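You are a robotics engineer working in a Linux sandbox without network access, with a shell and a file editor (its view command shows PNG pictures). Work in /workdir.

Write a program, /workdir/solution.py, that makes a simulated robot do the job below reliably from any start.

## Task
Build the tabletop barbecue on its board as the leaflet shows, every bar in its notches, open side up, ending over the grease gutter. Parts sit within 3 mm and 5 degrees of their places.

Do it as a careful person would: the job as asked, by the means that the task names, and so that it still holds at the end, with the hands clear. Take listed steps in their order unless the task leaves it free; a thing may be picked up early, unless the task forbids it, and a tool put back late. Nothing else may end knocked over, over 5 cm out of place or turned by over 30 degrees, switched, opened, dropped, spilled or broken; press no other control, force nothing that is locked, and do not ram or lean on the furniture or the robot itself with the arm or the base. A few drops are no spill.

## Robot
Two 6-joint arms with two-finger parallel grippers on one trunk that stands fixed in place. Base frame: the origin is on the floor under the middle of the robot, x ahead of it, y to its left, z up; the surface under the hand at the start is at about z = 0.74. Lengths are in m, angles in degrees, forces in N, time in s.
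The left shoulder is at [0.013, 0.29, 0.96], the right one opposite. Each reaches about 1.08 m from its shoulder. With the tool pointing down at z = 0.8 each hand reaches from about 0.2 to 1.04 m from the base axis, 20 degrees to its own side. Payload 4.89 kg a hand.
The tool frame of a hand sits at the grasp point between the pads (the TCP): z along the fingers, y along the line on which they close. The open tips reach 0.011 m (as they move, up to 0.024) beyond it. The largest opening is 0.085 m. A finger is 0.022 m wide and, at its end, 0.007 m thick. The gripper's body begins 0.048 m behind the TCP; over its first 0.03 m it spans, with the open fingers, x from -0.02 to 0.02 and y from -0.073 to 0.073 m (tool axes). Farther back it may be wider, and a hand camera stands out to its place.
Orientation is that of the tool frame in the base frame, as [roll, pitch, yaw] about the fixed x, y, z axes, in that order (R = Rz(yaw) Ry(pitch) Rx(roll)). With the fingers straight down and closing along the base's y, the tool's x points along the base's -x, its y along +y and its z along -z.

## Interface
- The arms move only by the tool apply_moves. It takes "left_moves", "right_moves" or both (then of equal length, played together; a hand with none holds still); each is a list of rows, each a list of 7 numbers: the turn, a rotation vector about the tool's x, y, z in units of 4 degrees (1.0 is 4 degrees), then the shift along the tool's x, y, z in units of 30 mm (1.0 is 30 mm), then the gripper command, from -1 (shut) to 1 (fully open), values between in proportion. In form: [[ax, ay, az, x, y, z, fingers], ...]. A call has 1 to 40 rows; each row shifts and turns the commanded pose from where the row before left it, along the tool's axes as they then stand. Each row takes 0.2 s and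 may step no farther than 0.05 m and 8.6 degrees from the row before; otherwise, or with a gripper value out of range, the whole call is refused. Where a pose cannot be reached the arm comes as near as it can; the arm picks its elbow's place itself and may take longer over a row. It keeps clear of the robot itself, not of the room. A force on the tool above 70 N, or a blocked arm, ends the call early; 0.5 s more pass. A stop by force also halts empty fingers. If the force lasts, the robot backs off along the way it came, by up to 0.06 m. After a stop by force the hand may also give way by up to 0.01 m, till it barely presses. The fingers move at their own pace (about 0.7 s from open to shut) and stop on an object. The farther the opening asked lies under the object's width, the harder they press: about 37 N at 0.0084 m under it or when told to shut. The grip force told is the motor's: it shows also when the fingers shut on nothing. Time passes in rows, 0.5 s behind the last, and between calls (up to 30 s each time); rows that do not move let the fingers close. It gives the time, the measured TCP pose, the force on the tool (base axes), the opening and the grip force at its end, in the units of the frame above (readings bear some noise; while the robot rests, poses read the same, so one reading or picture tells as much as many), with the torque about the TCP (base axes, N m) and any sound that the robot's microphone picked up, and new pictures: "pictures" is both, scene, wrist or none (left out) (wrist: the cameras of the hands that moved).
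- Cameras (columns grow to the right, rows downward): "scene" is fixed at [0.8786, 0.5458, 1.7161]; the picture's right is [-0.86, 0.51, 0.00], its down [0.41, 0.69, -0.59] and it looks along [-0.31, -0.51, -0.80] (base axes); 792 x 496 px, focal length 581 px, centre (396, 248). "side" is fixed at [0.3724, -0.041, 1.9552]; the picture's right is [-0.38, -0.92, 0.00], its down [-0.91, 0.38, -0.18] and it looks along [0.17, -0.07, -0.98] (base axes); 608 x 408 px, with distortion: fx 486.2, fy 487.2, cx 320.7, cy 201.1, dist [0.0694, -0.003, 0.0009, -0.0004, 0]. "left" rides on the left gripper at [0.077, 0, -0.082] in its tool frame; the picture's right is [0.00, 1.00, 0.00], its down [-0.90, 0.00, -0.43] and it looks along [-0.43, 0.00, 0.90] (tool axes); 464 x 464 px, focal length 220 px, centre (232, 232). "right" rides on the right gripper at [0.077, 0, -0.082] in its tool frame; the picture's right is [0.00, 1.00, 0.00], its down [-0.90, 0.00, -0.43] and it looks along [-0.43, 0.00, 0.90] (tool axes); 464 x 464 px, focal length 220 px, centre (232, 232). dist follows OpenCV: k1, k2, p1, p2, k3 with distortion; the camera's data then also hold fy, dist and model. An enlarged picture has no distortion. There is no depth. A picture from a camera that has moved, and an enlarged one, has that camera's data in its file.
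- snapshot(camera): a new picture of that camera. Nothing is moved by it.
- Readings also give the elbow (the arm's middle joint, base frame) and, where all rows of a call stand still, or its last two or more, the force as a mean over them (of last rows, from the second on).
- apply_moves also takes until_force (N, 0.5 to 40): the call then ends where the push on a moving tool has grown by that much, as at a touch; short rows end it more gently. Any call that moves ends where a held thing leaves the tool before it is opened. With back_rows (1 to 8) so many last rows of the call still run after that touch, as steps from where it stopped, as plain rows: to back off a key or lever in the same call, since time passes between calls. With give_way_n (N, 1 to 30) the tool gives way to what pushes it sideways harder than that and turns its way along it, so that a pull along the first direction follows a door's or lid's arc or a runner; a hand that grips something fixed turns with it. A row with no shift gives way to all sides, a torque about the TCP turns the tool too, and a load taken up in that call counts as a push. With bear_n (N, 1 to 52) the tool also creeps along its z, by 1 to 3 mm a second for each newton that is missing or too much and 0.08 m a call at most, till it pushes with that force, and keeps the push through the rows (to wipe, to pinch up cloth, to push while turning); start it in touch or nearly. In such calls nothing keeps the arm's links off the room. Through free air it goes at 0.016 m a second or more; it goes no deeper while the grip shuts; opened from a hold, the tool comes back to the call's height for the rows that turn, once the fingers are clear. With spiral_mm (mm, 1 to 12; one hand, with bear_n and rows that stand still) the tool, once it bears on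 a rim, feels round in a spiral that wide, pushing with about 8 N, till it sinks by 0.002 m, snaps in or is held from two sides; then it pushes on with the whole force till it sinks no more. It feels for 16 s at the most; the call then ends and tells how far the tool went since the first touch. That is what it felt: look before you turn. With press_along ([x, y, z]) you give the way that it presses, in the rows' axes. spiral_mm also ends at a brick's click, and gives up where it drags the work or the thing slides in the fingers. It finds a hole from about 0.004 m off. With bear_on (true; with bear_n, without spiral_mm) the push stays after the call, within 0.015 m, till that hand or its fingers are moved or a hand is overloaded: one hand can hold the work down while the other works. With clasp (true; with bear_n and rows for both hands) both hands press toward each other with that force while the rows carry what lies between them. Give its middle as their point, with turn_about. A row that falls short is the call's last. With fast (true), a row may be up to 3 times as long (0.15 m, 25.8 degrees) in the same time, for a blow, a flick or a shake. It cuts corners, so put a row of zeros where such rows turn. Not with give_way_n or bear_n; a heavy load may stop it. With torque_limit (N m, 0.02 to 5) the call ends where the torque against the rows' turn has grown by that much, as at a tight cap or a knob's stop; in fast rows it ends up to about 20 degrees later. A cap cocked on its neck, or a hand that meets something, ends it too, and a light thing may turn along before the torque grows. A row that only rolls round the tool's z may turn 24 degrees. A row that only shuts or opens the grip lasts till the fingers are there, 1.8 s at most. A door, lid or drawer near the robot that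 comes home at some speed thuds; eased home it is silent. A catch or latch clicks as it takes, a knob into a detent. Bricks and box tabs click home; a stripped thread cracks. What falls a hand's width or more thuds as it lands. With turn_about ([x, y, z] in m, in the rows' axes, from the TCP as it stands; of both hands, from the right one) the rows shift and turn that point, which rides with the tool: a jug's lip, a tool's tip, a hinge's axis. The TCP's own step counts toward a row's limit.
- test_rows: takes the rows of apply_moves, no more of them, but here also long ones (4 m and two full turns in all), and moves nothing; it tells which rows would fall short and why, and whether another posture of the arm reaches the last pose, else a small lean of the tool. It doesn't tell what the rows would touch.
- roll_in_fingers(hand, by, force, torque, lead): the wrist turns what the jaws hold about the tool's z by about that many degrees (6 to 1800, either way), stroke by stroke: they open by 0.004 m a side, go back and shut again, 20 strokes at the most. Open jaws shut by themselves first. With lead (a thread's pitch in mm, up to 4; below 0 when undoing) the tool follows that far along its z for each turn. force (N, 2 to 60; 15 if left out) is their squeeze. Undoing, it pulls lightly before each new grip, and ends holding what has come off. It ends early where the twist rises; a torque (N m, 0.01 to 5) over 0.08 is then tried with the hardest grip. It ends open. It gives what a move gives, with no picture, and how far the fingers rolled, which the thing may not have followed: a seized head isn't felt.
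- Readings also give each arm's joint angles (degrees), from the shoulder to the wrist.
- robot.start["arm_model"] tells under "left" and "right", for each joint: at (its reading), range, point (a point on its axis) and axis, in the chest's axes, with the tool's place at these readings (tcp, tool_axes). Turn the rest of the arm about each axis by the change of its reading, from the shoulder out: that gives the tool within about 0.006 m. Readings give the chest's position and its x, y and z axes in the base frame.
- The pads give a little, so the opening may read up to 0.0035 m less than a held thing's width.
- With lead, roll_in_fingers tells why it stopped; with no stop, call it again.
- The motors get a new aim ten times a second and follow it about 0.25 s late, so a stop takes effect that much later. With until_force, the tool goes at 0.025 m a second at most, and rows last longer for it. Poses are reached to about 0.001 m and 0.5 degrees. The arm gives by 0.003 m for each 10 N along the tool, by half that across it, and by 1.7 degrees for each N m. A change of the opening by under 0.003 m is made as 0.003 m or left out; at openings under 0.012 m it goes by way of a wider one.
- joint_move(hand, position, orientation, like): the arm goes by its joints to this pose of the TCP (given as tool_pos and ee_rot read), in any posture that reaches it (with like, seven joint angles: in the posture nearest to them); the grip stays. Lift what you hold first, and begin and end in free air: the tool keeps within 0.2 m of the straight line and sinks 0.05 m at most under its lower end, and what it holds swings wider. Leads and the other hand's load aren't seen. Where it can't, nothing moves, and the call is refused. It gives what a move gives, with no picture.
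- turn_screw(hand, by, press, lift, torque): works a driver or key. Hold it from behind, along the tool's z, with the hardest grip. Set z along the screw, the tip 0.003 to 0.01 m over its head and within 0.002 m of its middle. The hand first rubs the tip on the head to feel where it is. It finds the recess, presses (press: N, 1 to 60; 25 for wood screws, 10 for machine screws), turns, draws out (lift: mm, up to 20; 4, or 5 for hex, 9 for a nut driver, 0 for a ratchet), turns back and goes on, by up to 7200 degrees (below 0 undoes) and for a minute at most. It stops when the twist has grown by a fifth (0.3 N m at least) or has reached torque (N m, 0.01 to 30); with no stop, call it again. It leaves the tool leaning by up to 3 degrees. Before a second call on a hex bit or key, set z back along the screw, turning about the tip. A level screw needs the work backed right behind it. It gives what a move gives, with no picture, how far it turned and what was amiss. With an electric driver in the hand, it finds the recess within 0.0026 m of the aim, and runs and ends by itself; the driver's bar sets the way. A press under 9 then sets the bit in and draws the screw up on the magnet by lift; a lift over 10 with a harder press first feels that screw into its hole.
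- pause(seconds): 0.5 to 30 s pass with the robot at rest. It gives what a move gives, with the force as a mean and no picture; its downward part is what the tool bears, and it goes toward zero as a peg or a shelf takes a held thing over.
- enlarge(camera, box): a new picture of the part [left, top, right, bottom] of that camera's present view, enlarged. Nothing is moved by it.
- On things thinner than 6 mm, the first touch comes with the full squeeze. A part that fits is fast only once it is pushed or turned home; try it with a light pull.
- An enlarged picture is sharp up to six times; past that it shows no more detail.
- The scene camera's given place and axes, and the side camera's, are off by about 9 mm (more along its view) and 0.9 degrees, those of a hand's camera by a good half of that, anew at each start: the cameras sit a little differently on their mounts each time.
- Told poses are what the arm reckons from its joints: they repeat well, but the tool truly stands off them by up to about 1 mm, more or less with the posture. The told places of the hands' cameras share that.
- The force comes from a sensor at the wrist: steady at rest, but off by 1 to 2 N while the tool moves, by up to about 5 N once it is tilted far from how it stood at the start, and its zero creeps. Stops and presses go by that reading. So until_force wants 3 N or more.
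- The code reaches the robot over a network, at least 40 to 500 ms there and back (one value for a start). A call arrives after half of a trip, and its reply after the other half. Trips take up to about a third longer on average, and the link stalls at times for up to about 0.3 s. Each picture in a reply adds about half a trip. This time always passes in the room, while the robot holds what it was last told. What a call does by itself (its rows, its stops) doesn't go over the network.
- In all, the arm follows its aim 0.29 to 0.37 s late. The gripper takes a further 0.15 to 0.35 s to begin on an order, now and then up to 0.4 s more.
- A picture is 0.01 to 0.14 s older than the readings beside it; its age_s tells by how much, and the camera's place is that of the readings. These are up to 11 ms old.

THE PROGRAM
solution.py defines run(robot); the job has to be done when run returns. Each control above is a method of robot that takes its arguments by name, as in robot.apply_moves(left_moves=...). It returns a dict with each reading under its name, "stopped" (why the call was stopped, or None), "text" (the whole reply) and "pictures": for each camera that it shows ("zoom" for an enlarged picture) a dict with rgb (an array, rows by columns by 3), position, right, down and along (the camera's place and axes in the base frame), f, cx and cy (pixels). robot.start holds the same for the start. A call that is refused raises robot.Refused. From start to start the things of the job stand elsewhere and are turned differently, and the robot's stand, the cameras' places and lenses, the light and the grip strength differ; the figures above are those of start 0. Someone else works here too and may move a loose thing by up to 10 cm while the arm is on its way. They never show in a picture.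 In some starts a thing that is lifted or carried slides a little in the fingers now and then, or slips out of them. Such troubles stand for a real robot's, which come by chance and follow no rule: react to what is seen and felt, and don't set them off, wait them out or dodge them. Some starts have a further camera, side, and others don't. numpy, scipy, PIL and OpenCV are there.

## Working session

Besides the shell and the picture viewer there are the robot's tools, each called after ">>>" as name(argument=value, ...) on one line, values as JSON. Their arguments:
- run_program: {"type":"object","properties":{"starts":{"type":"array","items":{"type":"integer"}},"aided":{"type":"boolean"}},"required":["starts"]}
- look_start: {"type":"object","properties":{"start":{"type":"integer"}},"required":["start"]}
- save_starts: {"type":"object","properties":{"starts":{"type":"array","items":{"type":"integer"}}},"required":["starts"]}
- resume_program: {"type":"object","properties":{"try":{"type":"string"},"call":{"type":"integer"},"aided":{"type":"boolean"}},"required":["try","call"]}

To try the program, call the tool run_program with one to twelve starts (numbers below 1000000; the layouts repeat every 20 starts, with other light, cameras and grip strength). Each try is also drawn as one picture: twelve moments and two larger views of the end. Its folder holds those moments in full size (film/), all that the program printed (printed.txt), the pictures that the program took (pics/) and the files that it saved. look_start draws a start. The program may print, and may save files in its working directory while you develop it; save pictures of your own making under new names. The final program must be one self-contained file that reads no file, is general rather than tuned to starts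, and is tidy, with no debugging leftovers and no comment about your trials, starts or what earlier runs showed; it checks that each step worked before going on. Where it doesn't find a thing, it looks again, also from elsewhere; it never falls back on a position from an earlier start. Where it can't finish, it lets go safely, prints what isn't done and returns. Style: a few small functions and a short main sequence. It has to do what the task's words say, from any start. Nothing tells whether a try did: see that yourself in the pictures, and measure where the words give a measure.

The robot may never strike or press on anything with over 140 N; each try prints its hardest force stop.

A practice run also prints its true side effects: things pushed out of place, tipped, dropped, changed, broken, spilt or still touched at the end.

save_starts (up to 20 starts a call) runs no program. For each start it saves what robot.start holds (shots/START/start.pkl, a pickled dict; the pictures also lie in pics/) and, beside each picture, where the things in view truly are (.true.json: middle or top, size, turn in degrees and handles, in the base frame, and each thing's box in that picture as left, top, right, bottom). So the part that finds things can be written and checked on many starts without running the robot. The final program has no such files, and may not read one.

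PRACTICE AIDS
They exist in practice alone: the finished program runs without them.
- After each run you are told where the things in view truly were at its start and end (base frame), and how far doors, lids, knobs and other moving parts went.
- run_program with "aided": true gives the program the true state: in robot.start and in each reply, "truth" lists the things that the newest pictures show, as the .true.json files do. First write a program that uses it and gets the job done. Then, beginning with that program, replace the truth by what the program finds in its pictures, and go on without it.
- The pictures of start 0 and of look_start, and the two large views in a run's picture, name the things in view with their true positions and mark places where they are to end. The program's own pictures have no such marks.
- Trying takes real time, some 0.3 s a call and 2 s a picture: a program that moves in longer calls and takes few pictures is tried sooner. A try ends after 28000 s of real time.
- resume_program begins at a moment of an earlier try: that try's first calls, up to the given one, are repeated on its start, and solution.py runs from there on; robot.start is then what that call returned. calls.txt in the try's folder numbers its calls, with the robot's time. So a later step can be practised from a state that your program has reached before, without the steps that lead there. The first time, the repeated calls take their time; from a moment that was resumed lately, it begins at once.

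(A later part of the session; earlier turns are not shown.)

```bash
cd /workdir && cat src/c_vision.py src/d_hand.py
```

```text
# ---------------------------------------------------------------- seeing

MOUNT = shift(0.077, 0, -0.082) @ turn("y", -25.42) @ turn("z", 90)
SLOPES = 12


def edge_field(image):
    """Edge strength (0 to 1) and doubled direction of a colour picture, as complex numbers."""
    detail = image - cv2.GaussianBlur(image, (0, 0), 4)
    slope = (cv2.Sobel(detail, -1, 1, 0) + 1j * cv2.Sobel(detail, -1, 0, 1)) / np.float32(8)
    plain = (cv2.Sobel(image, -1, 1, 0) + 1j * cv2.Sobel(image, -1, 0, 1)) / np.float32(8)
    light = cv2.GaussianBlur(image.mean(2), (0, 0), 2) + 25
    power = np.maximum((slope * plain.conj()).real.sum(2), 0) / light ** 2
    field = (plain ** 2).sum(2)
    field = cv2.GaussianBlur(field.real, (0, 0), 0.6) + 1j * cv2.GaussianBlur(field.imag, (0, 0), 0.6)
    return field / (abs(field) + 1e-6) * 1.3 * power / (power + 0.8 * cv2.GaussianBlur(power, (0, 0), 2.5) + 0.04 ** 2)


def sample(image, pixels, smooth=cv2.INTER_LINEAR):
    return cv2.remap(image, pixels.astype(np.float32), None, smooth, borderMode=cv2.BORDER_REPLICATE)


class View:
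    """A picture from a hand's camera. It follows that hand's camera calibration."""

    def __init__(self, picture, hand):
        self.hand, self.tool = hand, hand.pose
        self.grippers = [(hand_shape(round(each.width / MM)), each.pose) for each in (hand, hand.partner)]
        self.focal, self.centre = picture["f"], np.array([picture["cx"], picture["cy"]]) - 0.5
        self.image = cv2.GaussianBlur(picture["rgb"].astype(np.float32), (0, 0), 0.7)
        self.size = np.array(self.image.shape[1::-1])
        self.redness = np.log((self.image[..., 0] + 8) / (self.image[..., 1] + 8))

    @property
    def camera(self):
        return self.tool @ self.hand.mount

    def edges(self):
        """One map of edge strength for each direction."""
        field = edge_field(self.image)
        turns = np.exp(-2j * np.pi * np.arange(SLOPES) / SLOPES).astype(np.complex64)
        return np.array([np.clip(2 * (field * t).real - abs(field), 0, 1) * 255 for t in turns], np.uint8)

    def project(self, points):
        """Pixels of points that are given in the camera's frame."""
        return points[..., :2] / np.maximum(points[..., 2:], 0.005) * self.focal + self.centre

    def shows(self, points, others):
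        pixels = self.project(apply(inv(self.camera), points))
        shown = ((pixels > 2) & (pixels < self.size - 3)).all(1)
        for shape, pose in [*self.grippers, *others]:
            frame = self.project(apply(inv(self.camera) @ pose, shape.corners))
            doubt = shown & ((pixels > frame.min(0)) & (pixels < frame.max(0))).all(1)
            if doubt.any():
                shown[doubt] = ~shape.hides(apply(inv(pose), self.camera[:3, 3]), apply(inv(pose), points[doubt]))
        return shown


class Sketch:
    """The edges and surface spots of a thing that one view should show at a pose."""

    def __init__(self, view, kind, pose, others, most=400):
        self.view, self.kind, seen = view, kind, inv(view.camera) @ pose
        eye = inv(seen)[:3, 3]
        index = kind.outline(eye, most)
        index = index[view.shows(apply(pose, kind.points[index]), [(kind, pose), *others])]
        self.points = kind.points[index]
        self.pixels = view.project(apply(seen, self.points))
        runs = view.project(apply(seen, self.points + kind.tangents[index] * kind.lengths[index, None])) - self.pixels
        self.along = unit(runs)
        self.across = self.along[:, ::-1] * (1, -1)
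        self.slopes = np.round(np.arctan2(*self.across.T[::-1]) / np.pi * SLOPES).astype(int) % SLOPES
        self.weights = norm(runs, axis=1) * kind.rarity[index]
        spots, normals = kind.spots[:600], kind.spot_normals[:600]
        spots = spots[((unit(eye - spots) * normals).sum(1) > 0.2) & (normals @ pose[2, :3] > 0.5)][:most // 4]
        self.spots = spots[view.shows(apply(pose, spots), [(kind, pose), *others])]

    def support(self, poses, slack=0):
        """For each pose, the share of edges found in the picture and of spots with the right tint."""
        view = self.view
        seen = (inv(view.camera) @ poses).astype(np.float32)

        def cells(points):
            pixels = view.project(points.astype(np.float32) @ seen[:, :3, :3].transpose(0, 2, 1) + seen[:, None, :3, 3])
            return np.clip(np.rint(pixels), 0, view.size - 1).astype(int).transpose(2, 0, 1)

        u, v = cells(self.points)
        found = view.edges[self.slopes, v, u]
        for step in (-slack, slack) if slack else ():
            du, dv = np.rint(self.across * step).astype(int).T
            found = np.maximum(found, view.edges[self.slopes, (v + dv) % view.size[1], (u + du) % view.size[0]])
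        u, v = cells(self.spots)
        right = self.kind.has_tint(view.redness[v, u] - view.hand.table_redness)
        return np.array([found @ self.weights / self.weights.sum() / 255, (right.sum(1) + 0.5) / (len(self.spots) + 0.5)])

    def snap(self, reach):
        """Find the nearest picture edge across each drawn edge, within reach pixels."""
        steps = np.arange(-reach - 1, reach + 1.01, 0.5)
        lines = self.pixels[:, None] + self.across[:, None] * steps[:, None]
        colours = sum(sample(self.view.image, lines + s * self.along[:, None], cv2.INTER_CUBIC) for s in (-1.5, 0, 1.5))
        slope = norm(colours[:, 2:] - colours[:, :-2], axis=2) / (colours.mean((1, 2))[:, None] + 75)
        before, at, after, steps = slope[:, :-2], slope[:, 1:-1], slope[:, 2:], steps[2:-2]
        merit = ((at > before) & (at >= after) & (at > 0.03)) * at / (at + 0.08)
        best = np.arange(len(at)), (merit * np.exp(-(1.3 * steps / reach) ** 2)).argmax(1)
        bend = np.minimum(before[best] - 2 * at[best] + after[best], -1e-6)
        offsets = steps[best[1]] + np.clip((before[best] - after[best]) / bend / 4, -0.5, 0.5)
        self.found, self.trust = self.pixels + self.across * offsets[:, None], merit[best]

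    def misses(self, seen):
        return ((self.view.project(apply(seen, self.points)) - self.found) * self.across).sum(1)


def sketches_of(kind, pose, views, others, most=400):
    return [s for s in (Sketch(view, kind, pose, others, most) for view in views) if len(s.points) > 12]


def support(sketches, poses, slack=0):
    return np.average([s.support(poses, slack) for s in sketches], 0, [s.weights.sum() for s in sketches])


def likeness(kind, pose, views, others=(), unseen=0.0):
    """From 0 to 1: how well the views bear out that such a thing is at that pose."""
    sketches = sketches_of(kind, pose, views, others)
    if not sketches:
        return unseen
    edges, tint = support(sketches, pose[None], 1)[:, 0]
    return edges * min(1.0, 0.25 + tint)


def solve_step(sketches, seen_at, x, reach):
    """One robust Gauss-Newton step on x (in units of its leeway); seen_at(sketch, x) is the pose in the camera."""
    system, pull = np.eye(len(x)) * 4, x * 4
    for sketch in sketches:
        sketch.snap(reach)
        misses = sketch.misses(seen_at(sketch, x))
        slopes = np.array([sketch.misses(seen_at(sketch, x + dx)) - misses for dx in np.eye(len(x)) * 1e-3]) / 1e-3
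        weights = sketch.trust / (1 + (3 * misses / reach) ** 2) * 40 * sketch.weights / sketch.weights.sum()
        system, pull = system + (slopes * weights) @ slopes.T, pull + (slopes * weights) @ misses
    return x - np.linalg.solve(system, pull)


def leeway(x=0, y=0, z=0, roll=0, pitch=0, yaw=0):
    """How far a pose may be off, from mm and degrees."""
    return np.r_[np.array([x, y, z]) * MM, np.radians([roll, pitch, yaw])]


def fit(kind, guess, views, room, others=(), pivot=None, crowd=600):
    """The pose near guess that matches the views best. room is its leeway in the pivot's frame."""
    pivot = guess @ kind.middle if pivot is None else pivot
    random, x = np.random.default_rng(0), np.zeros(6)

    def pose_at(x):
        return pivot @ twist(x * room) @ inv(pivot) @ guess

    sketches = sketches_of(kind, guess, views, others, 200)
    if sketches and crowd:
        tries = np.vstack([x, random.uniform(-1, 1, (crowd, 6)), random.normal(0, 0.25, (crowd // 2, 6))])
        for spread in (0.25, 0.15, 0.08, 0.04, 0.02, 0):
            edges, tint = support(sketches, pose_at(tries))
            best = tries[np.argsort(0.01 * (tries ** 2 * (room > 0)).sum(1) - edges - 0.5 * tint)[:12]]
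            tries = np.vstack([best, best.repeat(crowd // 24, 0) + random.normal(0, spread, (crowd // 24 * 12, 6))])
        x = best[0]
    for reach in (3, 2, 2):
        sketches = sketches_of(kind, pose_at(x), views, others)
        x = solve_step(sketches, lambda s, x: inv(s.view.camera) @ pose_at(x), x, reach)
    return pose_at(x)


def match(kind, guess, views, others, rooms, margin=0.07, **options):
    """The likeness and pose of the best fit. A fit with a later, wider leeway must be clearly better to count."""
    best = -1, guess
    for room in rooms:
        pose = fit(kind, guess, views, room, others, **options)
        score = likeness(kind, pose, views, others)
        if score > best[0] + margin:
            best = score, pose
    return best


def bare_redness(views):
    """The redness of the bare table: the commonest in views of it."""
    counts, bounds = np.histogram([view.redness[:view.size[1] // 2] for view in views], 200, (-1, 1))
    return bounds[np.convolve(counts, np.hanning(7), "same").argmax()] + 0.005


def calibrate(hand, views, board):
    """Find how the hand's camera sits on its mount from views of the board; returns the board's pose."""
    room = np.r_[leeway(20, 20, 20, 2, 2, 2), leeway(30, 30, yaw=10)]
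    x = np.zeros(12)

    def poses_at(x):
        return MOUNT @ twist((x * room)[:6]), board @ twist((x * room)[6:])

    def seen_at(sketch, x):
        mount, pose = poses_at(x)
        return inv(sketch.view.tool @ mount) @ pose

    for reach in (20, 16, 12, 10, 8, 6, 4, 3, 2, 2):
        x = solve_step(sketches_of(BOARD, poses_at(x)[1], views, ()), seen_at, x, reach)
        hand.mount = poses_at(x)[0]
    return poses_at(x)[1]


class Chart:
    """The views merged into maps of a part of the table as seen from above."""

    CELL = 2.5 * MM

    def __init__(self, views, centre=(0.7, 0.0), cells=(400, 720)):
        self.views, self.levels, self.centre, self.cells = views, {}, centre, cells
        self.corner = np.array(centre) - np.array(cells) * self.CELL / 2

    def level(self, height):
        """Edges and tint as they are if everything lies at that height."""
        key = round(height / (6 * MM))
        if key not in self.levels:
            grid = np.dstack([*(np.indices(self.cells) * self.CELL + self.corner[:, None, None]),
                              np.full(self.cells, height)]).astype(np.float32)
            edges, tint, total = 0, -1e-3, 1e-3
            for view in self.views:
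                points = cv2.transform(grid, inv(view.camera)[:3])
                pixels = view.project(points)
                clear = np.zeros(view.size[::-1], np.float32)
                clear[3:-3, 3:-3] = 1
                for triangle in view.project(apply(inv(view.hand.mount), view.grippers[0][0].triangles)):
                    cv2.fillConvexPoly(clear, triangle.astype(np.int32), 0)
                weight = sample(cv2.erode(clear, np.ones((9, 9))), pixels) / (points ** 2).sum(2) ** 4
                edges = edges + weight * edge_field(sample(view.image, pixels))
                tint, total = tint + weight * (sample(view.redness, pixels) - view.hand.table_redness), total + weight
            self.levels[key] = edges / total, tint / total
        return self.levels[key]

    def table_top(self):
        """The corners of the table's outline."""
        bare = cv2.morphologyEx((abs(self.level(TABLE)[1]) < 0.04).astype(np.uint8), cv2.MORPH_OPEN, np.ones((11, 11)))
        _, patches, sizes, _ = cv2.connectedComponentsWithStats(bare)
        bare[sizes[patches, cv2.CC_STAT_AREA] < bare.sum() / 20] = 0
        return self.corner + cv2.convexHull(cv2.findNonZero(bare))[:, 0, ::-1] * self.CELL

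    def mask(self, polygons):
        mask = np.zeros(self.cells, np.uint8)
        for polygon in polygons:
            cv2.fillConvexPoly(mask, np.rint((polygon[:, :2] - self.corner) / self.CELL).astype(np.int32)[:, ::-1], 1)
        return cv2.dilate(mask, np.ones((3, 3))) > 0

    def guesses(self, kind, rest, free, count):
        """Scores and likeliest poses in the free cells of a thing that lies as rest, but for its place and heading."""
        height = rest[2, 3] + kind.level if lean(rest) < 1 else apply(rest, kind.corners)[:, 2].max() - 2 * MM
        edges, tint = self.level(height)
        maps = fft.fft2(np.array([edges * free, kind.has_tint(tint) * free], np.complex64))
        eye = apply(inv(rest), (0.01, 0.02, 9))
        index = kind.outline(eye, 2000)
        index = index[~kind.hides(eye, kind.points[index], 1e-4)]
        points, tangents = apply(rest, kind.points[index]), kind.tangents[index] @ rest[:3, :3].T
        strokes = -(tangents[:, 1] + 1j * tangents[:, 0]) ** 2 * kind.lengths[index] * kind.rarity[index]
        strokes *= np.exp(-((points[:, 2] - height) / 0.03) ** 2)
        spots = apply(rest, kind.spots[~kind.hides(eye, kind.spots, 1e-4)])
        spots = spots[spots[:, 2] < height + 0.05]
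        best, best_yaw = np.full(self.cells, -9, np.float32), np.zeros(self.cells)
        for yaw in range(0, 360 // len(kind.twins) if lean(rest) < 1 else 360, 3):
            stamps = np.zeros((2, *self.cells), np.complex64)
            values = strokes / abs(strokes).sum() * np.exp(-2j * np.radians(yaw)), 0.5 / len(spots)
            for stamp, places, value in zip(stamps, (points, spots), values):
                np.add.at(stamp, tuple(np.rint(apply(turn("z", yaw), places)[:, :2].T / self.CELL).astype(int)), value)
            score = fft.ifft2((maps * fft.fft2(stamps).conj()).sum(0)).real
            best_yaw[score > best] = yaw
            best = np.maximum(best, score)
        peaks = np.argwhere(best == cv2.dilate(best, np.ones((9, 9))))
        peaks = sorted(map(tuple, peaks), key=lambda cell: -best[cell])[:count]
        return [(best[cell], shift(*self.corner + np.array(cell) * self.CELL) @ turn("z", best_yaw[cell]) @ rest)
                for cell in peaks]

    def best_views(self, kind, pose, count=4):
        points = apply(pose, kind.spots[:40])
        return sorted(self.views, key=lambda view: -view.shows(points, ()).sum()
                      / norm(view.camera[:3, 3] - pose[:3, 3]) ** 2)[:count]


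# ---------------------------------------------------------------- moving

STRETCH, ROLL = 0.812, 170
BACK, RISE = shift(z=-0.045), shift(z=0.045)


class Mishap(Exception):
    """A step did not go as planned."""


class Hand:
    """One arm with its gripper and camera."""

    def __init__(self, robot, side):
        self.robot, self.side, self.sign = robot, side, 1 if side == "left" else -1
        self.base = np.add(robot.start["chest position"], robot.start["arm_model"][side]["point"][0])
        self.rest = shift(0.42, 0.58 * self.sign, 1.04) @ DOWN
        self.mount, self.table_redness, self.opening = MOUNT, 0.0, WIDE
        self.partner = self.load = self.held = self.grip = None
        self.read(robot.start)

    def read(self, reply):
        self.pose = shift(*reply[f"{self.side}_tool_pos"]) @ turn("xyz", reply[f"{self.side}_ee_rot"])
        self.width, self.reply = reply[f"{self.side}_grip_width"], reply
        if self.load:
            self.load.pose = self.pose @ self.held

    def boxes(self):
        """The boxes that the gripper and its load take up."""
        if not self.load:
            return hand_boxes(self.width)
        corners = apply(self.held, self.load.kind.corners) / MM
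        return np.vstack([hand_boxes(self.width), np.c_[corners.min(0), corners.max(0)].ravel()])

    def wrist(self, pose):
        """The tool's pose with the last joint at zero, and the places of the three wrist joints."""
        along = unit(pose[:3, 2])
        centre = pose[:3, 3] - 0.242 * along
        x, y, _ = centre - self.base
        bearing = np.arctan2(y, x) + self.sign * np.arcsin(0.134 / max(np.hypot(x, y), 0.134))
        sideways = np.array([-np.sin(bearing), np.cos(bearing), 0])
        back = unit(np.cross(sideways, along))
        neutral = shift(*pose[:3, 3])
        neutral[:3, :3] = np.array([back, np.cross(along, back), along]).T
        return neutral, np.cumsum([centre, 0.1 * back, 0.134 * self.sign * sideways], 0)

    def bones(self, pose):
        """Points along the tool, the wrist and the forearm."""
        joints = self.wrist(pose)[1]
        forearm = np.linspace(joints[2], self.base + 0.4 * UP, 6)[1:3]
        return np.vstack([apply(pose, [(0, 0, 0), (0.03, 0, -0.11)]), joints, forearm])

    def posture(self, pose):
        """How far the arm is stretched (m) and its last joint is turned (degrees) at a pose."""
        neutral, joints = self.wrist(pose)
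        return norm(joints[2] - self.base), heading(neutral[:3, :3].T @ pose[:3, :3])

    def strain(self, pose, most_lean=52):
        """How awkward a pose is for the arm; infinite where it is out of reach."""
        stretch, roll = self.posture(pose)
        if not 0.2 < stretch < STRETCH or abs(roll) > ROLL or lean(pose @ DOWN) > most_lean:
            return np.inf
        return (stretch / STRETCH) ** 4 + (roll / ROLL) ** 2 / 2

    def within_reach(self, pose):
        while self.posture(pose)[0] > STRETCH:
            pose = shift(*unit(self.base[:2] - pose[:2, 3]) * 3 * MM) @ pose
        return pose

    def path(self, start, goal, stride):
        """Poses along a straight line; the last joint turns within its range."""
        first, last = self.posture(start)[1], self.posture(goal)[1]
        count = int(max(apart(start, goal)[0] / stride, abs(last - first) / 8)) + 1
        while True:
            poses = [self.wrist(start + (goal - start) * s)[0] @ turn("z", first + (last - first) * s)
                     for s in np.linspace(0, 1, count + 1)]
            if all(apart(a, b)[1] < 8.4 for a, b in zip(poses, poses[1:])):
                return poses[1:]
            count += 1

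    def send(self, steps, **options):
        """Play steps and tell whether they ran to their end. Any stop but a wanted touch is a mishap."""
        rows = [[*Rotation.from_matrix(step[:3, :3]).as_rotvec(degrees=True) / 4, *step[:3, 3] / 0.03,
                 2 * self.opening / WIDE - 1] for step in steps]
        for first in range(0, len(rows), 40):
            moves = {f"{self.side}_moves": np.array(rows[first:first + 40]).tolist()}
            self.read(self.robot.apply_moves(**moves, **options))
            stop = self.reply["stopped"] or ""
            if self.load and self.width < MM:
                name, self.load = self.load.kind.name, None
                raise Mishap(f"the {name} slipped out of the fingers")
            if "as was asked" in stop:
                return False
            if stop:
                raise Mishap(stop)
        return True

    def move(self, *goals, stride=0.04, **options):
        poses = [self.pose]
        for goal in goals:
            poses += self.path(poses[-1], goal, stride)
        return self.send([inv(a) @ b for a, b in zip(poses, poses[1:])] + [SAME], **options)

    def feel(self, *goals, stride=4 * MM, force=5, **options):
        """Go through the goals, stopping at a touch; tells whether the way was free."""
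        return self.move(*goals, stride=stride, until_force=force, **options)

    def lift(self, goal, **options):
        """Raise the load, stopping if it pulls harder than it weighs."""
        return self.feel(goal, stride=5 * MM, force=11 if self.load.kind is FIREBOX else 5, **options)

    def set_fingers(self, opening):
        if opening != self.opening:
            self.opening = opening
            self.send([SAME])

    def let_go(self, **options):
        """Open the fingers as far as they were before the grip, and draw them back."""
        self.load = None
        self.set_fingers(self.grip.opening)
        self.grip = None
        self.move(self.pose @ BACK, stride=0.01, **options)

    def view(self):
        """The picture that came with the last move, or else a new one."""
        if self.side not in (self.reply["pictures"] or {}):
            self.send([SAME], pictures="wrist")
        return View(self.reply["pictures"][self.side], self)

    def close_up(self, thing):
        """An enlarged view of a thing."""
        seen = apply(inv(self.pose @ self.mount) @ thing.pose, thing.kind.corners)
        lens = self.robot.start["pictures"][self.side]
        pixels, size = seen[:, :2] / seen[:, 2:] * lens["f"] + (lens["cx"], lens["cy"]), len(lens["rgb"])
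        half = int(min(size / 2, np.ptp(pixels, axis=0).max() / 2 + 35))
        u, v = np.clip((pixels.min(0) + pixels.max(0)) / 2, half, size - half).astype(int).tolist()
        reply = self.robot.enlarge(camera=self.side, box=[u - half, v - half, u + half, v + half])
        return View(reply["pictures"]["zoom"], self)
```

```bash
cd /workdir && cat src/e_scene.py src/f_plan.py
```

```text
# ---------------------------------------------------------------- what is on the table

KINDS = [LEAFLET, FIREBOX, GRATE, HOLDER, LEG, STAND, RAIL, GUTTER, RACK, BAR]
LEDGES = TABLE + np.array([0, 12, 24, 86, 130, 145]) * MM


class Thing:
    """A thing on the table. Once it is built in, step tells as what."""

    def __init__(self, kind, pose):
        self.kind, self.pose, self.step = kind, pose, None

    def __iter__(self):
        return iter((self.kind, self.pose))

    @property
    def centre(self):
        return (self.pose @ self.kind.middle)[:3, 3]


def overlap(a, b):
    """Whether two things would share some space, or are two guesses at the same thing."""
    points, slack = apply(inv(b.pose) @ a.pose, a.kind.spots[:200]), MM + 8 * MM * abs(b.pose[2, :3])
    points = points[((points > b.kind.corners.min(0) - slack) & (points < b.kind.corners.max(0) + slack)).all(1)]
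    return len(points) > 70 if a.kind is b.kind else len(points) > 16 and b.kind.contains(points).sum() > 16


def covers(a, b):
    """Whether a lies over b, so that b cannot be lifted."""
    return a.centre[2] > b.centre[2] + 4 * MM and a.kind.hides(
        apply(inv(a.pose), b.centre + 9 * UP), apply(inv(a.pose) @ b.pose, b.kind.spots[:200]), 0).sum() > 6


def level_frame(kind, pose):
    """A level frame in the middle of a thing, with x along its length."""
    along = pose[:3, 2] if kind is LEG else pose[:3, 0]
    return shift(*(pose @ kind.middle)[:3, 3]) @ turn("z", np.degrees(np.arctan2(along[1], along[0])))


def rooms_for(kind, pose, along, across):
    """The leeway of a thing that lies flat, and of one that leans on something."""
    if kind is LEG and abs(pose[2, 2]) > 0.9:
        return [leeway(across, across), leeway(across, across, 14, 15, 15)]
    roll = {LEG: 0, BAR: 0, RAIL: 45, GUTTER: 30}.get(kind, 15)
    return [leeway(along, across, yaw=4), leeway(along + 8, across + 4, 14, roll, 30 if kind is LEG else 12, 6)]


class Scene:
    """The things found so far, and the finds that a closer look did not bear out."""

    def __init__(self):
        self.things, self.doubts, self.table = [], [], np.array([(0, -2), (2, -2), (2, 2), (0, 2)])

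    def every(self, kind):
        return [thing for thing in self.things if thing.kind is kind]

    def besides(self, thing):
        return [other for other in self.things if other is not thing]

    def base(self, step):
        return self.every(step.base)[0]

    def seats(self, step):
        """The poses in which a step's part sits in its place."""
        return [self.base(step).pose @ step.seat @ twin for twin in (BOARD if step.kind is FIREBOX else step.kind).twins]

    def open_steps(self):
        return [step for step in STEPS if not any(thing.step is step for thing in self.things)]

    def guesses(self, chart, kind, fallen):
        """Poses at which the chart suggests a thing: upright on the table or, if fallen, any way up on anything."""
        count, guesses = 2 * (kind.count - len(self.every(kind))) + 1 + 5 * fallen, []
        faces = np.vstack([apply(pose, known.triangles) for known, pose in self.things])
        for height in LEDGES if fallen else LEDGES[:{BAR: 2, LEG: 0, RAIL: 0}.get(kind, 1)]:
            free = chart.mask([self.table]) & ~chart.mask(faces[faces[..., 2].max(1) > height + 8 * MM])
            for rest in FALLEN.get(kind, [SAME]) if fallen else [SAME]:
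                guesses += chart.guesses(kind, shift(z=height) @ rest, free, count)
        guesses = [pose for _, pose in sorted(guesses, key=lambda guess: -guess[0])[:3 * count]]
        return guesses + [guess @ HALF_TURN for guess in guesses if kind is FIREBOX]

    def admit(self, kind, finds, others):
        """Take up the likeliest of the finds (likeness, pose) that collide with none of the others."""
        def merit(find):
            return find[0] - 0.08 * sum(np.less(apart(find[1], doubt), (0.012, 20)).all() for doubt in self.doubts)

        for score, pose in sorted(finds, key=merit, reverse=True):
            if score > kind.sure and len(self.every(kind)) < kind.count:
                if not any(overlap(Thing(kind, pose), other) for other in others + self.every(kind)):
                    self.things.append(Thing(kind, pose))

    def discover(self, chart, kind, fallen=False):
        """Add the missing things of a kind that the chart's views show, first those in their sockets."""
        def examine(guess, along, across, leaning):
            return match(kind, guess, chart.best_views(kind, guess), self.things,
                         rooms_for(kind, guess, along, across)[:1 + leaning], pivot=level_frame(kind, guess))

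        holder, sockets = SOCKETS.get(kind, (None, []))
        if len(self.every(kind)) < kind.count:
            self.admit(kind, [examine(thing.pose @ socket, 12, 4, False)
                              for thing in self.every(holder) for socket in sockets], [])
        if len(self.every(kind)) < kind.count:
            self.admit(kind, [examine(guess, 12, 7, fallen or kind is BAR)
                              for guess in self.guesses(chart, kind, fallen)], self.things)

    def refit(self, thing, views, rooms, **options):
        """Correct a thing's pose; tells whether the views, and the newest by itself, show it there."""
        others = self.besides(thing)
        score, pose = match(*thing, views, others, rooms, **{"pivot": level_frame(*thing), **options})
        if min(score, 1.3 * likeness(thing.kind, pose, views[-1:], others, unseen=1)) < thing.kind.sure:
            return False
        thing.pose = pose
        return True

    def verify(self, thing, step, views):
        """Tell from the views whether a part sits in the place of a step, and note it."""
        kind = thing.kind
        thing.pose = seat = min(self.seats(step), key=lambda seat: apart(seat, thing.pose)[1])
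        seen = self.refit(thing, views, rooms_for(kind, seat, 6, 4), margin=0.1)
        fits = seen and np.less(apart(seat @ kind.middle, thing.pose @ kind.middle), (2.2 * MM, 3.5)).all()
        thing.step = step if fits else None
        return fits

    def cloud(self, skip=None):
        return np.vstack([np.zeros((1, 3))] + [apply(pose, kind.cloud) for kind, pose in self.besides(skip)])

    def clearance(self, hand, tool, boxes, cloud):
        """The least gap between the room and an arm's wrist with the boxes that its tool carries."""
        low, high = boxes[:, ::2] * MM, boxes[:, 1::2] * MM
        joints, wall = hand.wrist(tool)[1], self.table[:, 0].max()
        centres = np.vstack([apply(tool, (low + high) / 2), joints])
        spans = np.vstack([(high - low) / 2 @ abs(tool[:3, :3]).T, np.full((3, 3), 0.075)])
        return min(gap(boxes, apply(inv(tool), cloud)), cdist(joints, cloud).min() - 0.075,
                   (centres - spans)[:, 2].min() - TABLE, wall - (centres + spans)[:, 0].max())


# ---------------------------------------------------------------- choosing grips

Carry = collections.namedtuple("Carry", "hand grip goal")


class Planner:
    """Chooses the hands and grips that bring a thing into one of the seats."""

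    def __init__(self, scene, hands, thing, seats):
        self.scene, self.hands, self.thing, self.seats, self.cloud = scene, hands, thing, seats, scene.cloud(thing)

    def reachable(self, poses, lift, holds=None):
        """The costs and carries with which a hand reaches the thing at one of the poses, and above it."""
        holds = holds or [(hand, grip) for hand in self.hands for grip in GRIPS[self.thing.kind]]
        options = [(max(hand.strain(pose @ grip.pose), hand.strain(shift(z=lift) @ pose @ grip.pose)) + grip.cost / 2,
                    Carry(hand, grip, pose))
                   for hand, grip in holds for pose in poses if (pose @ grip.pose)[2, 2] < -0.5]
        return sorted((option for option in options if option[0] < np.inf), key=lambda option: option[0])

    def tightness(self, carry):
        hand, grip, pose = carry
        space = self.scene.clearance(hand, pose @ grip.pose, hand_boxes(grip.opening), self.cloud)
        tip, half = tip_reach(grip.width) / MM, grip.opening / MM / 2
        between = gap(np.array([(-11, 11, -half, half, tip - 38, tip)]), apply(inv(pose @ grip.pose), self.cloud))
        return 1.5 * max(0.0, 1 - space / (4 * MM)) if min(space, between) > -2.5 * MM else np.inf

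    def direct(self):
        options = [(cost + more, take, put) for cost, take in self.reachable([self.thing.pose], 0.045)
                   for more, put in self.reachable(self.seats, 0.1, [take[:2]])]
        least, best = np.inf, None
        for cost, take, put in sorted(options, key=lambda option: option[0]):
            for carry in (take, put):
                cost += self.tightness(carry) if cost < least else 0
            if cost < least:
                least, best = cost, [put]
        return best

    def meeting(self, give, take):
        """The cost and the pose in the air at which one hand can pass the thing to the other."""
        space = gap(hand_boxes(take.grip.opening), apply(inv(take.grip.pose) @ give.grip.pose, hand_cloud(give.grip.opening)))
        axes = np.array([carry.grip.pose[:3, 2] for carry in (give, take)])
        if space < 4 * MM or not -0.75 < axes[0] @ axes[1] < 0.75:
            return np.inf, None
        pose = shift(0.52, 0, TABLE + 0.31)
        pose[:3, :3] = Rotation.align_vectors([(0.3, -0.75 * carry.hand.sign, -0.6) for carry in (give, take)], axes)[0].as_matrix()
        tools = [(carry.hand, pose @ carry.grip.pose) for carry in (give, take)]
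        if cdist(*(hand.bones(tool)[1:] for hand, tool in tools)).min() < 0.15:
            return np.inf, None
        return sum(hand.strain(tool, 80) for hand, tool in tools) + 8 * MM / space, pose

    def by_hand_over(self):
        def best(poses, lift, hand):
            options = [(cost + self.tightness(carry), carry) for cost, carry in self.reachable(poses, lift) if carry.hand is hand]
            return sorted((option for option in options if option[0] < np.inf), key=lambda option: option[0])[:16]

        least, plan = np.inf, None
        for hand in self.hands:
            for (cost, give), (more, take) in itertools.product(best([self.thing.pose], 0.045, hand), best(self.seats, 0.1, hand.partner)):
                extra, pose = self.meeting(give, take)
                if cost + more + extra < least:
                    least, plan = cost + more + extra, [give._replace(goal=pose), take]
        return plan

    def plan(self):
        return self.direct() or self.by_hand_over()
```

```bash
cd /workdir && cat src/g_job.py src/z_dev.py; cat dry.py
```

```text
# ---------------------------------------------------------------- the job

SURVEY = [(0.5, 0.52, 0), (0.8, 0.56, 10), (0.65, 0.42, 0), (0.8, 0.32, 10), (0.5, 0.28, 0), (0.65, 0.16, 0),
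          (0.78, 0.06, 10), (0.5, 0.03, 0)]
NUDGES = [(0, 0), (0, 0), (0, 1.5), (0, -1.5), (1.5, 0), (-1.5, 0)]
SPARE_TRIES = 14


class Builder:
    def __init__(self, robot):
        self.hands = left, right = Hand(robot, "left"), Hand(robot, "right")
        left.partner, right.partner = right, left
        self.scene, self.busy_with = Scene(), None

    # ------------------------------------------------------------ getting about

    def park(self, hand):
        if not hand.load and apart(hand.pose, hand.rest)[0] > 0.02:
            self.travel(hand, hand.rest)

    def travel(self, hand, goal, **options):
        """Go to a pose over the top of everything, with the other arm out of the way unless it holds something."""
        if goal is not hand.rest:
            self.park(hand.partner)
        boxes, cloud, far = hand.boxes(), self.scene.cloud(hand.load), apart(hand.pose, goal)[0] > 0.15
        for height in np.arange(0, 0.3, 0.02) + max(hand.pose[2, 3], goal[2, 3], TABLE + 0.15 * far):
            ends = [hand.within_reach(shift(z=height - pose[2, 3]) @ pose) for pose in (hand.pose, goal)]
            if height > TABLE + 0.38 or all(self.scene.clearance(hand, pose, boxes, cloud) > (0.035 if far else 0.008)
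                                            for pose in hand.path(*ends, 0.03)):
                break
        hand.move(*ends, goal, **options)

    # ------------------------------------------------------------ looking

    def look_from(self, hand, pose):
        self.travel(hand, pose, pictures="wrist")
        return hand.view()

    def survey(self):
        """A chart of the whole table."""
        views = []
        for hand in self.hands:
            hand.set_fingers(WIDE)
            own = [self.look_from(hand, shift(x, y * hand.sign, TABLE + 0.28) @ turn("y", -tilt) @ DOWN)
                   for x, y, tilt in SURVEY]
            hand.table_redness = bare_redness(own)
            views += own
        return Chart(views)

    def find_board(self, chart):
        """Find the board and calibrate both cameras on it; tells whether that worked."""
        board, scores = chart.guesses(BOARD, shift(z=TABLE), chart.mask([chart.table_top()]), 1)[0][1], []
        for hand in self.hands[::-1]:
            views = Chart([view for view in chart.views if view.hand is hand]).best_views(BOARD, board, 3)
            views += [self.look_from(hand, shift(*board[:3, 3] + z * UP) @ turn("z", yaw - 25 * hand.sign) @ DOWN)
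                      for yaw, z in ((-90, 0.22), (0, 0.14), (90, 0.22))]
            board = calibrate(hand, views, board)
            scores += [likeness(BOARD, board, [view]) for view in views]
        self.scene.things = [Thing(BOARD, board)] * bool(min(scores) > BOARD.sure)
        return bool(self.scene.things)

    def get_to_know_the_table(self):
        chart = self.survey()
        if not self.find_board(chart):
            raise Mishap("the board was not found")
        chart = Chart(chart.views)
        self.scene.table = chart.table_top()
        for kind in KINDS:
            self.scene.discover(chart, kind)

    def look_around(self, place):
        """A chart of a spot from three sides."""
        hand = min(self.hands, key=lambda hand: norm(hand.base - place))
        above = hand.wrist(hand.within_reach(shift(max(place[0], 0.36), place[1], TABLE + 0.24) @ DOWN))[0]
        poses = [hand.within_reach(above @ turn("z", roll) @ shift(0.02)) for roll in (-120, 0, 120)]
        cloud, views = self.scene.cloud(), []
        for pose in poses[::-1] if hand.posture(hand.pose)[1] > 0 else poses:
            while self.scene.clearance(hand, pose, hand_boxes(WIDE), cloud) < 0.02:
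                pose = shift(-0.01, 0, 0.005) @ pose
            self.travel(hand, pose)
            hand.set_fingers(WIDE)
            views.append(hand.view())
        return Chart(views, place[:2], (240, 240))

    def review(self, chart, reach, wanted=None):
        """Bring what is known of the things within reach of the chart's centre up to date."""
        scene = self.scene
        for thing in list(scene.things):
            if thing.kind in (BOARD, LEAFLET) or norm(thing.centre[:2] - chart.centre) > reach:
                continue
            views = chart.best_views(*thing)[::-1]
            if not thing.step:
                stays = scene.refit(thing, views, rooms_for(*thing, 6, 6)[:1])
            else:
                stays = any(other.step and covers(other, thing) for other in scene.things) or scene.verify(thing, thing.step, views)
            if not stays:
                scene.things.remove(thing)
        for kind in KINDS:
            scene.discover(chart, kind, kind is wanted)

    def side_view(self, hand, tool):
        """A view of the place of a grip from farther back and beside it."""
        cloud = self.scene.cloud()
        poses = [hand.within_reach(tool @ shift(x, y, -0.1)) for x in (-0.03, 0.03) for y in (-0.07, 0.07)]
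        return self.look_from(hand, max(poses, key=lambda pose: self.scene.clearance(hand, pose, hand.boxes(), cloud)
                                        - hand.posture(pose)[0] / 100 - (inv(tool) @ pose)[0, 3] / 10))

    def post_watcher(self, hand):
        """Aim the other hand's camera from the side at what this hand holds."""
        watcher, target, cloud = hand.partner, hand.load.centre, self.scene.cloud()
        bearing = np.degrees(np.arctan2(*(target - watcher.rest[:3, 3])[1::-1]))

        def cost(pose):
            space = min(cdist(hand.bones(hand.pose), watcher.bones(pose)).min() - 0.16,
                        self.scene.clearance(watcher, pose, watcher.boxes(), cloud))
            return watcher.strain(pose) + abs(pose[:3, 1] @ hand.pose[:3, 1]) + 8 * norm(pose[:3, 3] - target) - 100 * space

        aims = [turn("z", bearing + swing) @ turn("y", -38) @ DOWN for swing in (-50, -25, 0, 25, 50)]
        self.travel(watcher, min((shift(*target - apply(aim @ MOUNT, (0, 0, distance))) @ aim
                                  for aim in aims for distance in (0.32, 0.4, 0.48)), key=cost))

    def check_load(self, hand, views):
        """See how the load sits in the fingers, in which it may have slid."""
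        sag = 3 if hand.load.kind is FIREBOX else 0.5
        rooms = [leeway(1.5, 0.5, 1.5, sag, 0.7, 0.5), leeway(6, 1, 10, sag, 8, 1), leeway(18, 1, 32, sag, 30, 1)]
        if not self.scene.refit(hand.load, views, rooms, margin=0.03, pivot=hand.pose @ shift(z=0.015), crowd=2400):
            raise Mishap(f"the {hand.load.kind.name} does not sit in the fingers as it should")
        hand.held = inv(hand.pose) @ hand.load.pose

    # ------------------------------------------------------------ handling

    def choose(self, step):
        """A loose part for the step and the carries that bring it there. Without one, look over the table again."""
        for again in (False, True):
            if again:
                self.review(self.survey(), 9, step.kind)
            seats = self.scene.seats(step)
            loose = [thing for thing in self.scene.every(step.kind)
                     if not thing.step and not any(covers(other, thing) for other in self.scene.things)]
            for thing in sorted(loose, key=lambda thing: norm(thing.centre - seats[0][:3, 3])):
                plan = Planner(self.scene, self.hands, thing, seats).plan()
                if plan:
                    return thing, plan
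        self.busy_with = next((thing for thing in self.scene.every(step.kind) if not thing.step), None)
        raise Mishap(f"no {step.kind.name} is to be had")

    def approach(self, thing, carry):
        """Bring the open fingers before the thing and look at it; tells whether it lies about as expected."""
        hand, tool = carry.hand, thing.pose @ carry.grip.pose
        hand.set_fingers(carry.grip.opening)
        views = [self.side_view(hand, tool), self.look_from(hand, tool @ BACK)]
        if hand.partner.load:
            self.check_load(hand.partner, views)
        elif not self.scene.refit(thing, views, rooms_for(*thing, 6, 6)):
            self.scene.doubts.append(thing.pose)
            raise Mishap(f"the {thing.kind.name} is not where it was")
        return np.less(apart(tool, thing.pose @ carry.grip.pose), (8 * MM, 6)).all()

    def grasp(self, thing, carry):
        hand, grip, tool = carry.hand, carry.grip, thing.pose @ carry.grip.pose
        hand.grip = grip
        if hand.feel(tool @ BACK, tool) or apart(hand.pose, tool)[0] < 2.5 * MM:
            hand.set_fingers(0)
        if abs(hand.width - grip.width) > 2 * MM:
            self.scene.doubts.append(thing.pose)
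            raise Mishap(f"the fingers did not close on the {thing.kind.name}")
        off = inv(hand.pose) @ tool
        hand.load, hand.held = thing, shift(off[0, 3], 0, off[2, 3]) @ turn("y", np.degrees(off[0, 2])) @ inv(grip.pose)

    def fetch(self, step):
        """Pick up a part for the step, passing it from hand to hand if need be; returns the last carry."""
        thing, plan = self.choose(step)
        self.busy_with = thing
        if not self.approach(thing, plan[0]):
            plan = Planner(self.scene, self.hands, thing, self.scene.seats(step)).plan()
            if not plan or not self.approach(thing, plan[0]):
                raise Mishap(f"it is not clear how the {thing.kind.name} lies")
        hand = plan[0].hand
        self.grasp(thing, plan[0])
        start = hand.pose
        if not hand.lift(RISE @ start):
            hand.feel(start, force=12)
            hand.let_go()
            raise Mishap(f"the {thing.kind.name} is caught")
        if len(plan) > 1:
            self.travel(hand, plan[0].goal @ inv(hand.held))
            if not self.approach(thing, plan[1]):
                hand.move(plan[0].goal @ inv(hand.held), stride=0.01)
                self.approach(thing, plan[1])
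            self.grasp(thing, plan[1])
            hand.let_go()
            hand.move(hand.pose @ BACK @ BACK)
        return plan[-1]

    def insert(self, step, carry):
        """Lower the load into its seat, feeling about a little if it does not go in."""
        hand, base = carry.hand, self.scene.base(step)
        seat = inv(base.pose) @ carry.goal

        def above(height, x=0, y=0):
            return base.pose @ shift(x * MM, y * MM, height) @ seat @ inv(hand.held)

        def look():
            views = [hand.view(), hand.partner.close_up(hand.load)]
            self.check_load(hand, views)
            return views[0]

        def height():
            return (hand.load.pose @ step.kind.middle - base.pose @ seat @ step.kind.middle)[2, 3]

        self.travel(hand, above(step.depth + 0.04), pictures="wrist")
        self.post_watcher(hand)
        views, entry = [look()], step.depth + 7 * MM
        hand.feel(above(max(height(), entry)), above(entry), pictures="wrist")
        for nudge in NUDGES:
            views.append(look())
            slack = 2 if step.kind is LEG else 0.3
            if not self.scene.refit(base, views[-2:], [leeway(slack, slack, yaw=slack / 2)], crowd=0):
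                raise Mishap(f"the {base.kind.name} is not where it was")
            if not (hand.feel(above(entry, *nudge), above(6 * MM, *nudge))
                    and hand.feel(above(-0.7 * MM, *nudge), stride=2 * MM)) and height() > 2 * MM:
                look()
            if height() < 3 * MM:
                return
            hand.lift(shift(z=entry - height()) @ hand.pose, pictures="wrist")
        raise Mishap(f"the {step.kind.name} does not go in")

    def set_down(self, hand):
        """Put the load down on the nearest free spot of the table."""
        kind, cloud = hand.load.kind, self.scene.cloud(hand.load)
        lowered = shift(z=TABLE + 0.012 - apply(hand.load.pose, kind.corners)[:, 2].min()) @ hand.pose
        low, high = self.scene.table.min(0) + 0.14, self.scene.table.max(0) - 0.14
        spots = [shift(x - lowered[0, 3], y - lowered[1, 3]) @ lowered
                 for x in np.arange(low[0], high[0], 0.04) for y in np.arange(low[1], high[1], 0.04)]
        boxes = hand.boxes() + np.array([-25, 25, -25, 25, 0, 0])
        spot = max((spot for spot in spots if hand.strain(RISE @ spot, 90) < np.inf), default=lowered,
                   key=lambda spot: min(0.005, gap(boxes, apply(inv(spot), cloud))) - apart(spot, lowered)[0] / 1000)
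        self.travel(hand, RISE @ spot)
        hand.feel(shift(z=-0.02) @ spot, stride=3 * MM)

    def build_in(self, step):
        carry = self.fetch(step)
        hand, thing, base = carry.hand, carry.hand.load, self.scene.base(step)
        self.insert(step, carry)
        tool = hand.pose
        hand.let_go(pictures="wrist")
        views = [hand.view(), self.side_view(hand, tool)]
        if step.kind is FIREBOX:
            views = self.look_around(thing.centre).views
        slack = 2 if step.base is BOARD else 0.5
        self.scene.refit(base, views, [leeway(slack, slack, yaw=slack / 2)], crowd=0)
        if not self.scene.verify(thing, step, views):
            raise Mishap(f"the {step.kind.name} does not sit in its place")

    def empty_hands(self):
        for hand in sorted(self.hands, key=lambda hand: bool(hand.load)):
            if hand.load and not hand.partner.load:
                self.set_down(hand)
            if hand.grip:
                hand.let_go()

    def recover(self):
        """After a mishap, free the hands and find out what has become of the part."""
        self.empty_hands()
        thing, self.busy_with = self.busy_with, None
        if thing:
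            self.scene.things = self.scene.besides(thing)
            self.review(self.look_around(thing.centre), 0.16, thing.kind)

    def advance(self):
        """Do the next thing that is to be done; tells whether the barbecue is finished."""
        self.recover()
        if not self.scene.things:
            self.get_to_know_the_table()
        for step in self.scene.open_steps()[:1]:
            self.build_in(step)
            self.busy_with = None
        if not self.scene.open_steps():
            self.review(self.look_around(self.scene.every(FIREBOX)[0].centre), 0.16)
        return not self.scene.open_steps()

    def stand_back(self):
        self.empty_hands()
        for hand in self.hands:
            self.park(hand)
        return True


def persist(robot, action, tries):
    """Repeat an action, through mishaps, until it tells that it is done."""
    for _ in range(tries):
        try:
            if action():
                return
        except (Mishap, robot.Refused) as mishap:
            print(f"Trouble: {mishap}")


def run(robot):
    builder = Builder(robot)
    persist(robot, builder.advance, len(STEPS) + SPARE_TRIES)
    persist(robot, builder.stand_back, 3)
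    missing = [step.kind.name for step in builder.scene.open_steps()]
    print("Not done: " + ", ".join(missing) if missing else "The barbecue is built.")


# ================= development wrapper (not part of the final program)
import pickle, time, traceback
_LOG, _REPLIES, _FITS = [], [], []
_say = print
def print(*a): _LOG.append(f"[{len(_REPLIES)-1}] " + " ".join(str(x) for x in a))
class _Rec:
    def __init__(s, r): s._r = r; s.start = r.start; s.Refused = r.Refused; s._keep('start', {}, r.start)
    def _keep(s, name, k, o):
        d = {a: b for a, b in o.items() if a not in ('pictures',)}
        d['pictures'] = {c: {a: b for a, b in p.items() if a != 'rgb'} for c, p in (o.get('pictures') or {}).items()}
        d['_call'] = (name, k); _REPLIES.append(d)
        if o.get('stopped'): print('STOP', o['stopped'][:70], [o.get(h + '_contact_force') for h in ('left', 'right') if h + '_moves' in k])
    def __getattr__(s, name):
        def f(**k):
            o = getattr(s._r, name)(**k); s._keep(name, k, o); return o
        return f
_vinit = View.__init__
def _vi(self, *a, **k): _vinit(self, *a, **k); self.call = len(_REPLIES) - 1
View.__init__ = _vi
_refit = Scene.refit
def _rf(self, thing, views, room, **o):
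    g = thing.pose; ok = _refit(self, thing, views, room, **o); others = self.besides(thing)
    _FITS.append(dict(kind=thing.kind.name, guess=g, pose=thing.pose, ok=ok, room=room, o=o, calls=[v.call for v in views], mounts=[v.hand.mount for v in views], red=[v.hand.table_redness for v in views], others=[(k.name, p) for k, p in others]))
    P = o.get('pivot', g @ thing.kind.middle); d = inv(P) @ thing.pose @ inv(g) @ P
    print('  fit', thing.kind.name, 'HELD' if 'pivot' in o else '', ok, [round(float(likeness(thing.kind, thing.pose, [v], others)), 2) for v in views], (d[:3, 3] * 1000).round(1), Rotation.from_matrix(d[:3, :3]).as_rotvec(degrees=True).round(1))
    return ok
Scene.refit = _rf
_disc = Scene.discover
def _dc(self, chart, kind, *a):
    n = len(self.things); _disc(self, chart, kind, *a)
    for t in self.things[n:]: print('  found', kind.name, (t.pose @ kind.middle)[:3, 3].round(3), round(heading(t.pose)), round(lean(t.pose)), round(float(likeness(*t, chart.best_views(*t), self.besides(t))), 2))
    if len(self.every(kind)) < kind.count: print('LACK', kind.name, kind.count - len(self.every(kind)))
Scene.discover = _dc
_ver = Scene.verify
def _vf(self, thing, step, views):
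    ok = _ver(self, thing, step, views); seat = min(self.seats(step), key=lambda s: apart(s, thing.pose)[1])
    print('verify', thing.kind.name, ok, (apply(inv(self.base(step).pose), [thing.centre, (seat @ thing.kind.middle)[:3, 3]]).T @ (1000, -1000)).round(1), round(apart(seat, thing.pose)[1], 1)); return ok
Scene.verify = _vf
_pl = Planner.plan
def _plan(self):
    p = _pl(self)
    if not p or len(p) > 1 or p[0].grip.cost > 2.5: print('NOTE plan', self.thing.kind.name, p and [(c.hand.side, round(c.grip.cost, 1), round(c.grip.width * 1000)) for c in p])
    return p
Planner.plan = _plan
_run = run
def run(robot):
    t = time.process_time()
    try: _run(_Rec(robot))
    except Exception: print(traceback.format_exc()); _say(traceback.format_exc()[-70:])
    open('log.txt', 'w').write("\n".join(_LOG) + "\n"); pickle.dump((_REPLIES, _FITS), open('rec.pkl', 'wb'))
    _say(_LOG[-1][:50], len(_REPLIES), 'cpu', round(time.process_time() - t))
import rep,json
from rep import *
from builtins import print
def tpose(t):
    k=KN[t['name']]; T=shift(*t['centre'])@turn('z',t['yaw']+90*(k is BAR))@inv(k.middle)
    return k,T@shift(0,0.016*(k is FIREBOX),0)
def layout(s):
    T={}
    for f in glob.glob(f'shots/{s}/pics/*.true.json'):
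        j=json.load(open(f)); j=j if isinstance(j,list) else j['things']
        for t in j: T[t['name'],tuple(t['centre'])]=t
    truth=sorted([tpose(t) for t in T.values()],key=lambda t:t[0] is not BOARD)
    L=[T for k,T in truth if k is LEG]; R=[T for k,T in truth if k is RAIL]; G=[T for k,T in truth if k is GRATE][0]
    a=L[0].copy(); a[:3,3]=np.mean([T[:3,3] for T in L],0); a[2,3]=TABLE
    b=R[0].copy(); b[:3,3]=np.mean([T[:3,3] for T in R],0); b[2,3]=TABLE
    return [Thing(*t) for t in truth+[(HOLDER,a),(STAND,b),(LEAFLET,shift(G[0,3]+0.115,G[1,3],TABLE))]]
class Ideal:
    class Refused(Exception): pass
    def __init__(s,st):
        s.start=pickle.load(open(f'shots/{st}/start.pkl','rb')); s.r=dict(s.start); s.rows=0
        s.P={h:shift(*s.r[h+'_tool_pos'])@turn('xyz',s.r[h+'_ee_rot']) for h in ('left','right')}; s.w=0
    def apply_moves(s,**k):
        for h in s.P:
            for r in k.get(h+'_moves',[]):
                r=np.array(r); assert norm(r[:3])*4<8.6 and norm(r[3:6])*0.03<0.05 and abs(r[6])<=1; s.rows+=1
                s.P[h]=s.P[h]@twist(np.r_[r[3:6]*0.03,np.radians(r[:3]*4)]); s.r[h+'_grip_width']=(r[6]+1)*0.0425 or s.w
            s.r[h+'_tool_pos']=s.P[h][:3,3].tolist(); s.r[h+'_ee_rot']=Rotation.from_matrix(s.P[h][:3,:3]).as_euler('xyz',degrees=True)
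        return dict(s.r)
if __name__=='__main__':
  Hand.view=Hand.close_up=lambda *a:None; Scene.refit=lambda *a,**k:True; grasp=Builder.grasp; fallen='f' in sys.argv; rnd=np.random.default_rng(1)
  for s in ([a for a in sys.argv[1:] if a!='f'] or range(20)):
    r=Ideal(s); b=Builder(r); b.scene.things=layout(s); w=b.scene.things[-1].pose[0,3]+0.21; b.scene.table=np.array([(0.25,-0.7),(w,-0.7),(w,0.7),(0.25,0.7)]); out=[]; t0=time.time()
    def gr(self,thing,c): r.w=c.grip.width; out[-1]+=f'{c.hand.side[0]}{c.grip.cost:.0f}'; grasp(self,thing,c)
    Builder.grasp=gr; Builder.review=lambda *a:None
    for st in STEPS:
        out.append('')
        if fallen and st.kind in FALLEN:
            L=[t for t in b.scene.every(st.kind) if not t.step]; t=L[0]; rest=FALLEN[st.kind][rnd.integers(st.kind is not LEG,len(FALLEN[st.kind]))]; c=t.centre; tree=cKDTree(b.scene.cloud(t)[:,:2]); out[-1]=f'{st.kind.name[-3:]}{lean(rest):.0f}:'
            for i in range(999):
                t.pose=shift(*c[:2]+rnd.normal(0,0.05+i/3000,2),TABLE)@turn('z',rnd.uniform(0,360))@rest
                if tree.query(apply(t.pose,t.kind.cloud)[:,:2])[0].min()>0.008 and 0.35<t.centre[0]<0.95: break
            for o in L[1:]: o.step=1
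        try: b.build_in(st)
        except (Mishap,ValueError) as e: out[-1]+=str(e)[:32]; b.busy_with.step=st; b.busy_with.pose=b.scene.seats(st)[0]
        for o in b.scene.things: o.step=None if o.step==1 else o.step
    print(s,' '.join(out),r.rows,round(time.time()-t0))
```

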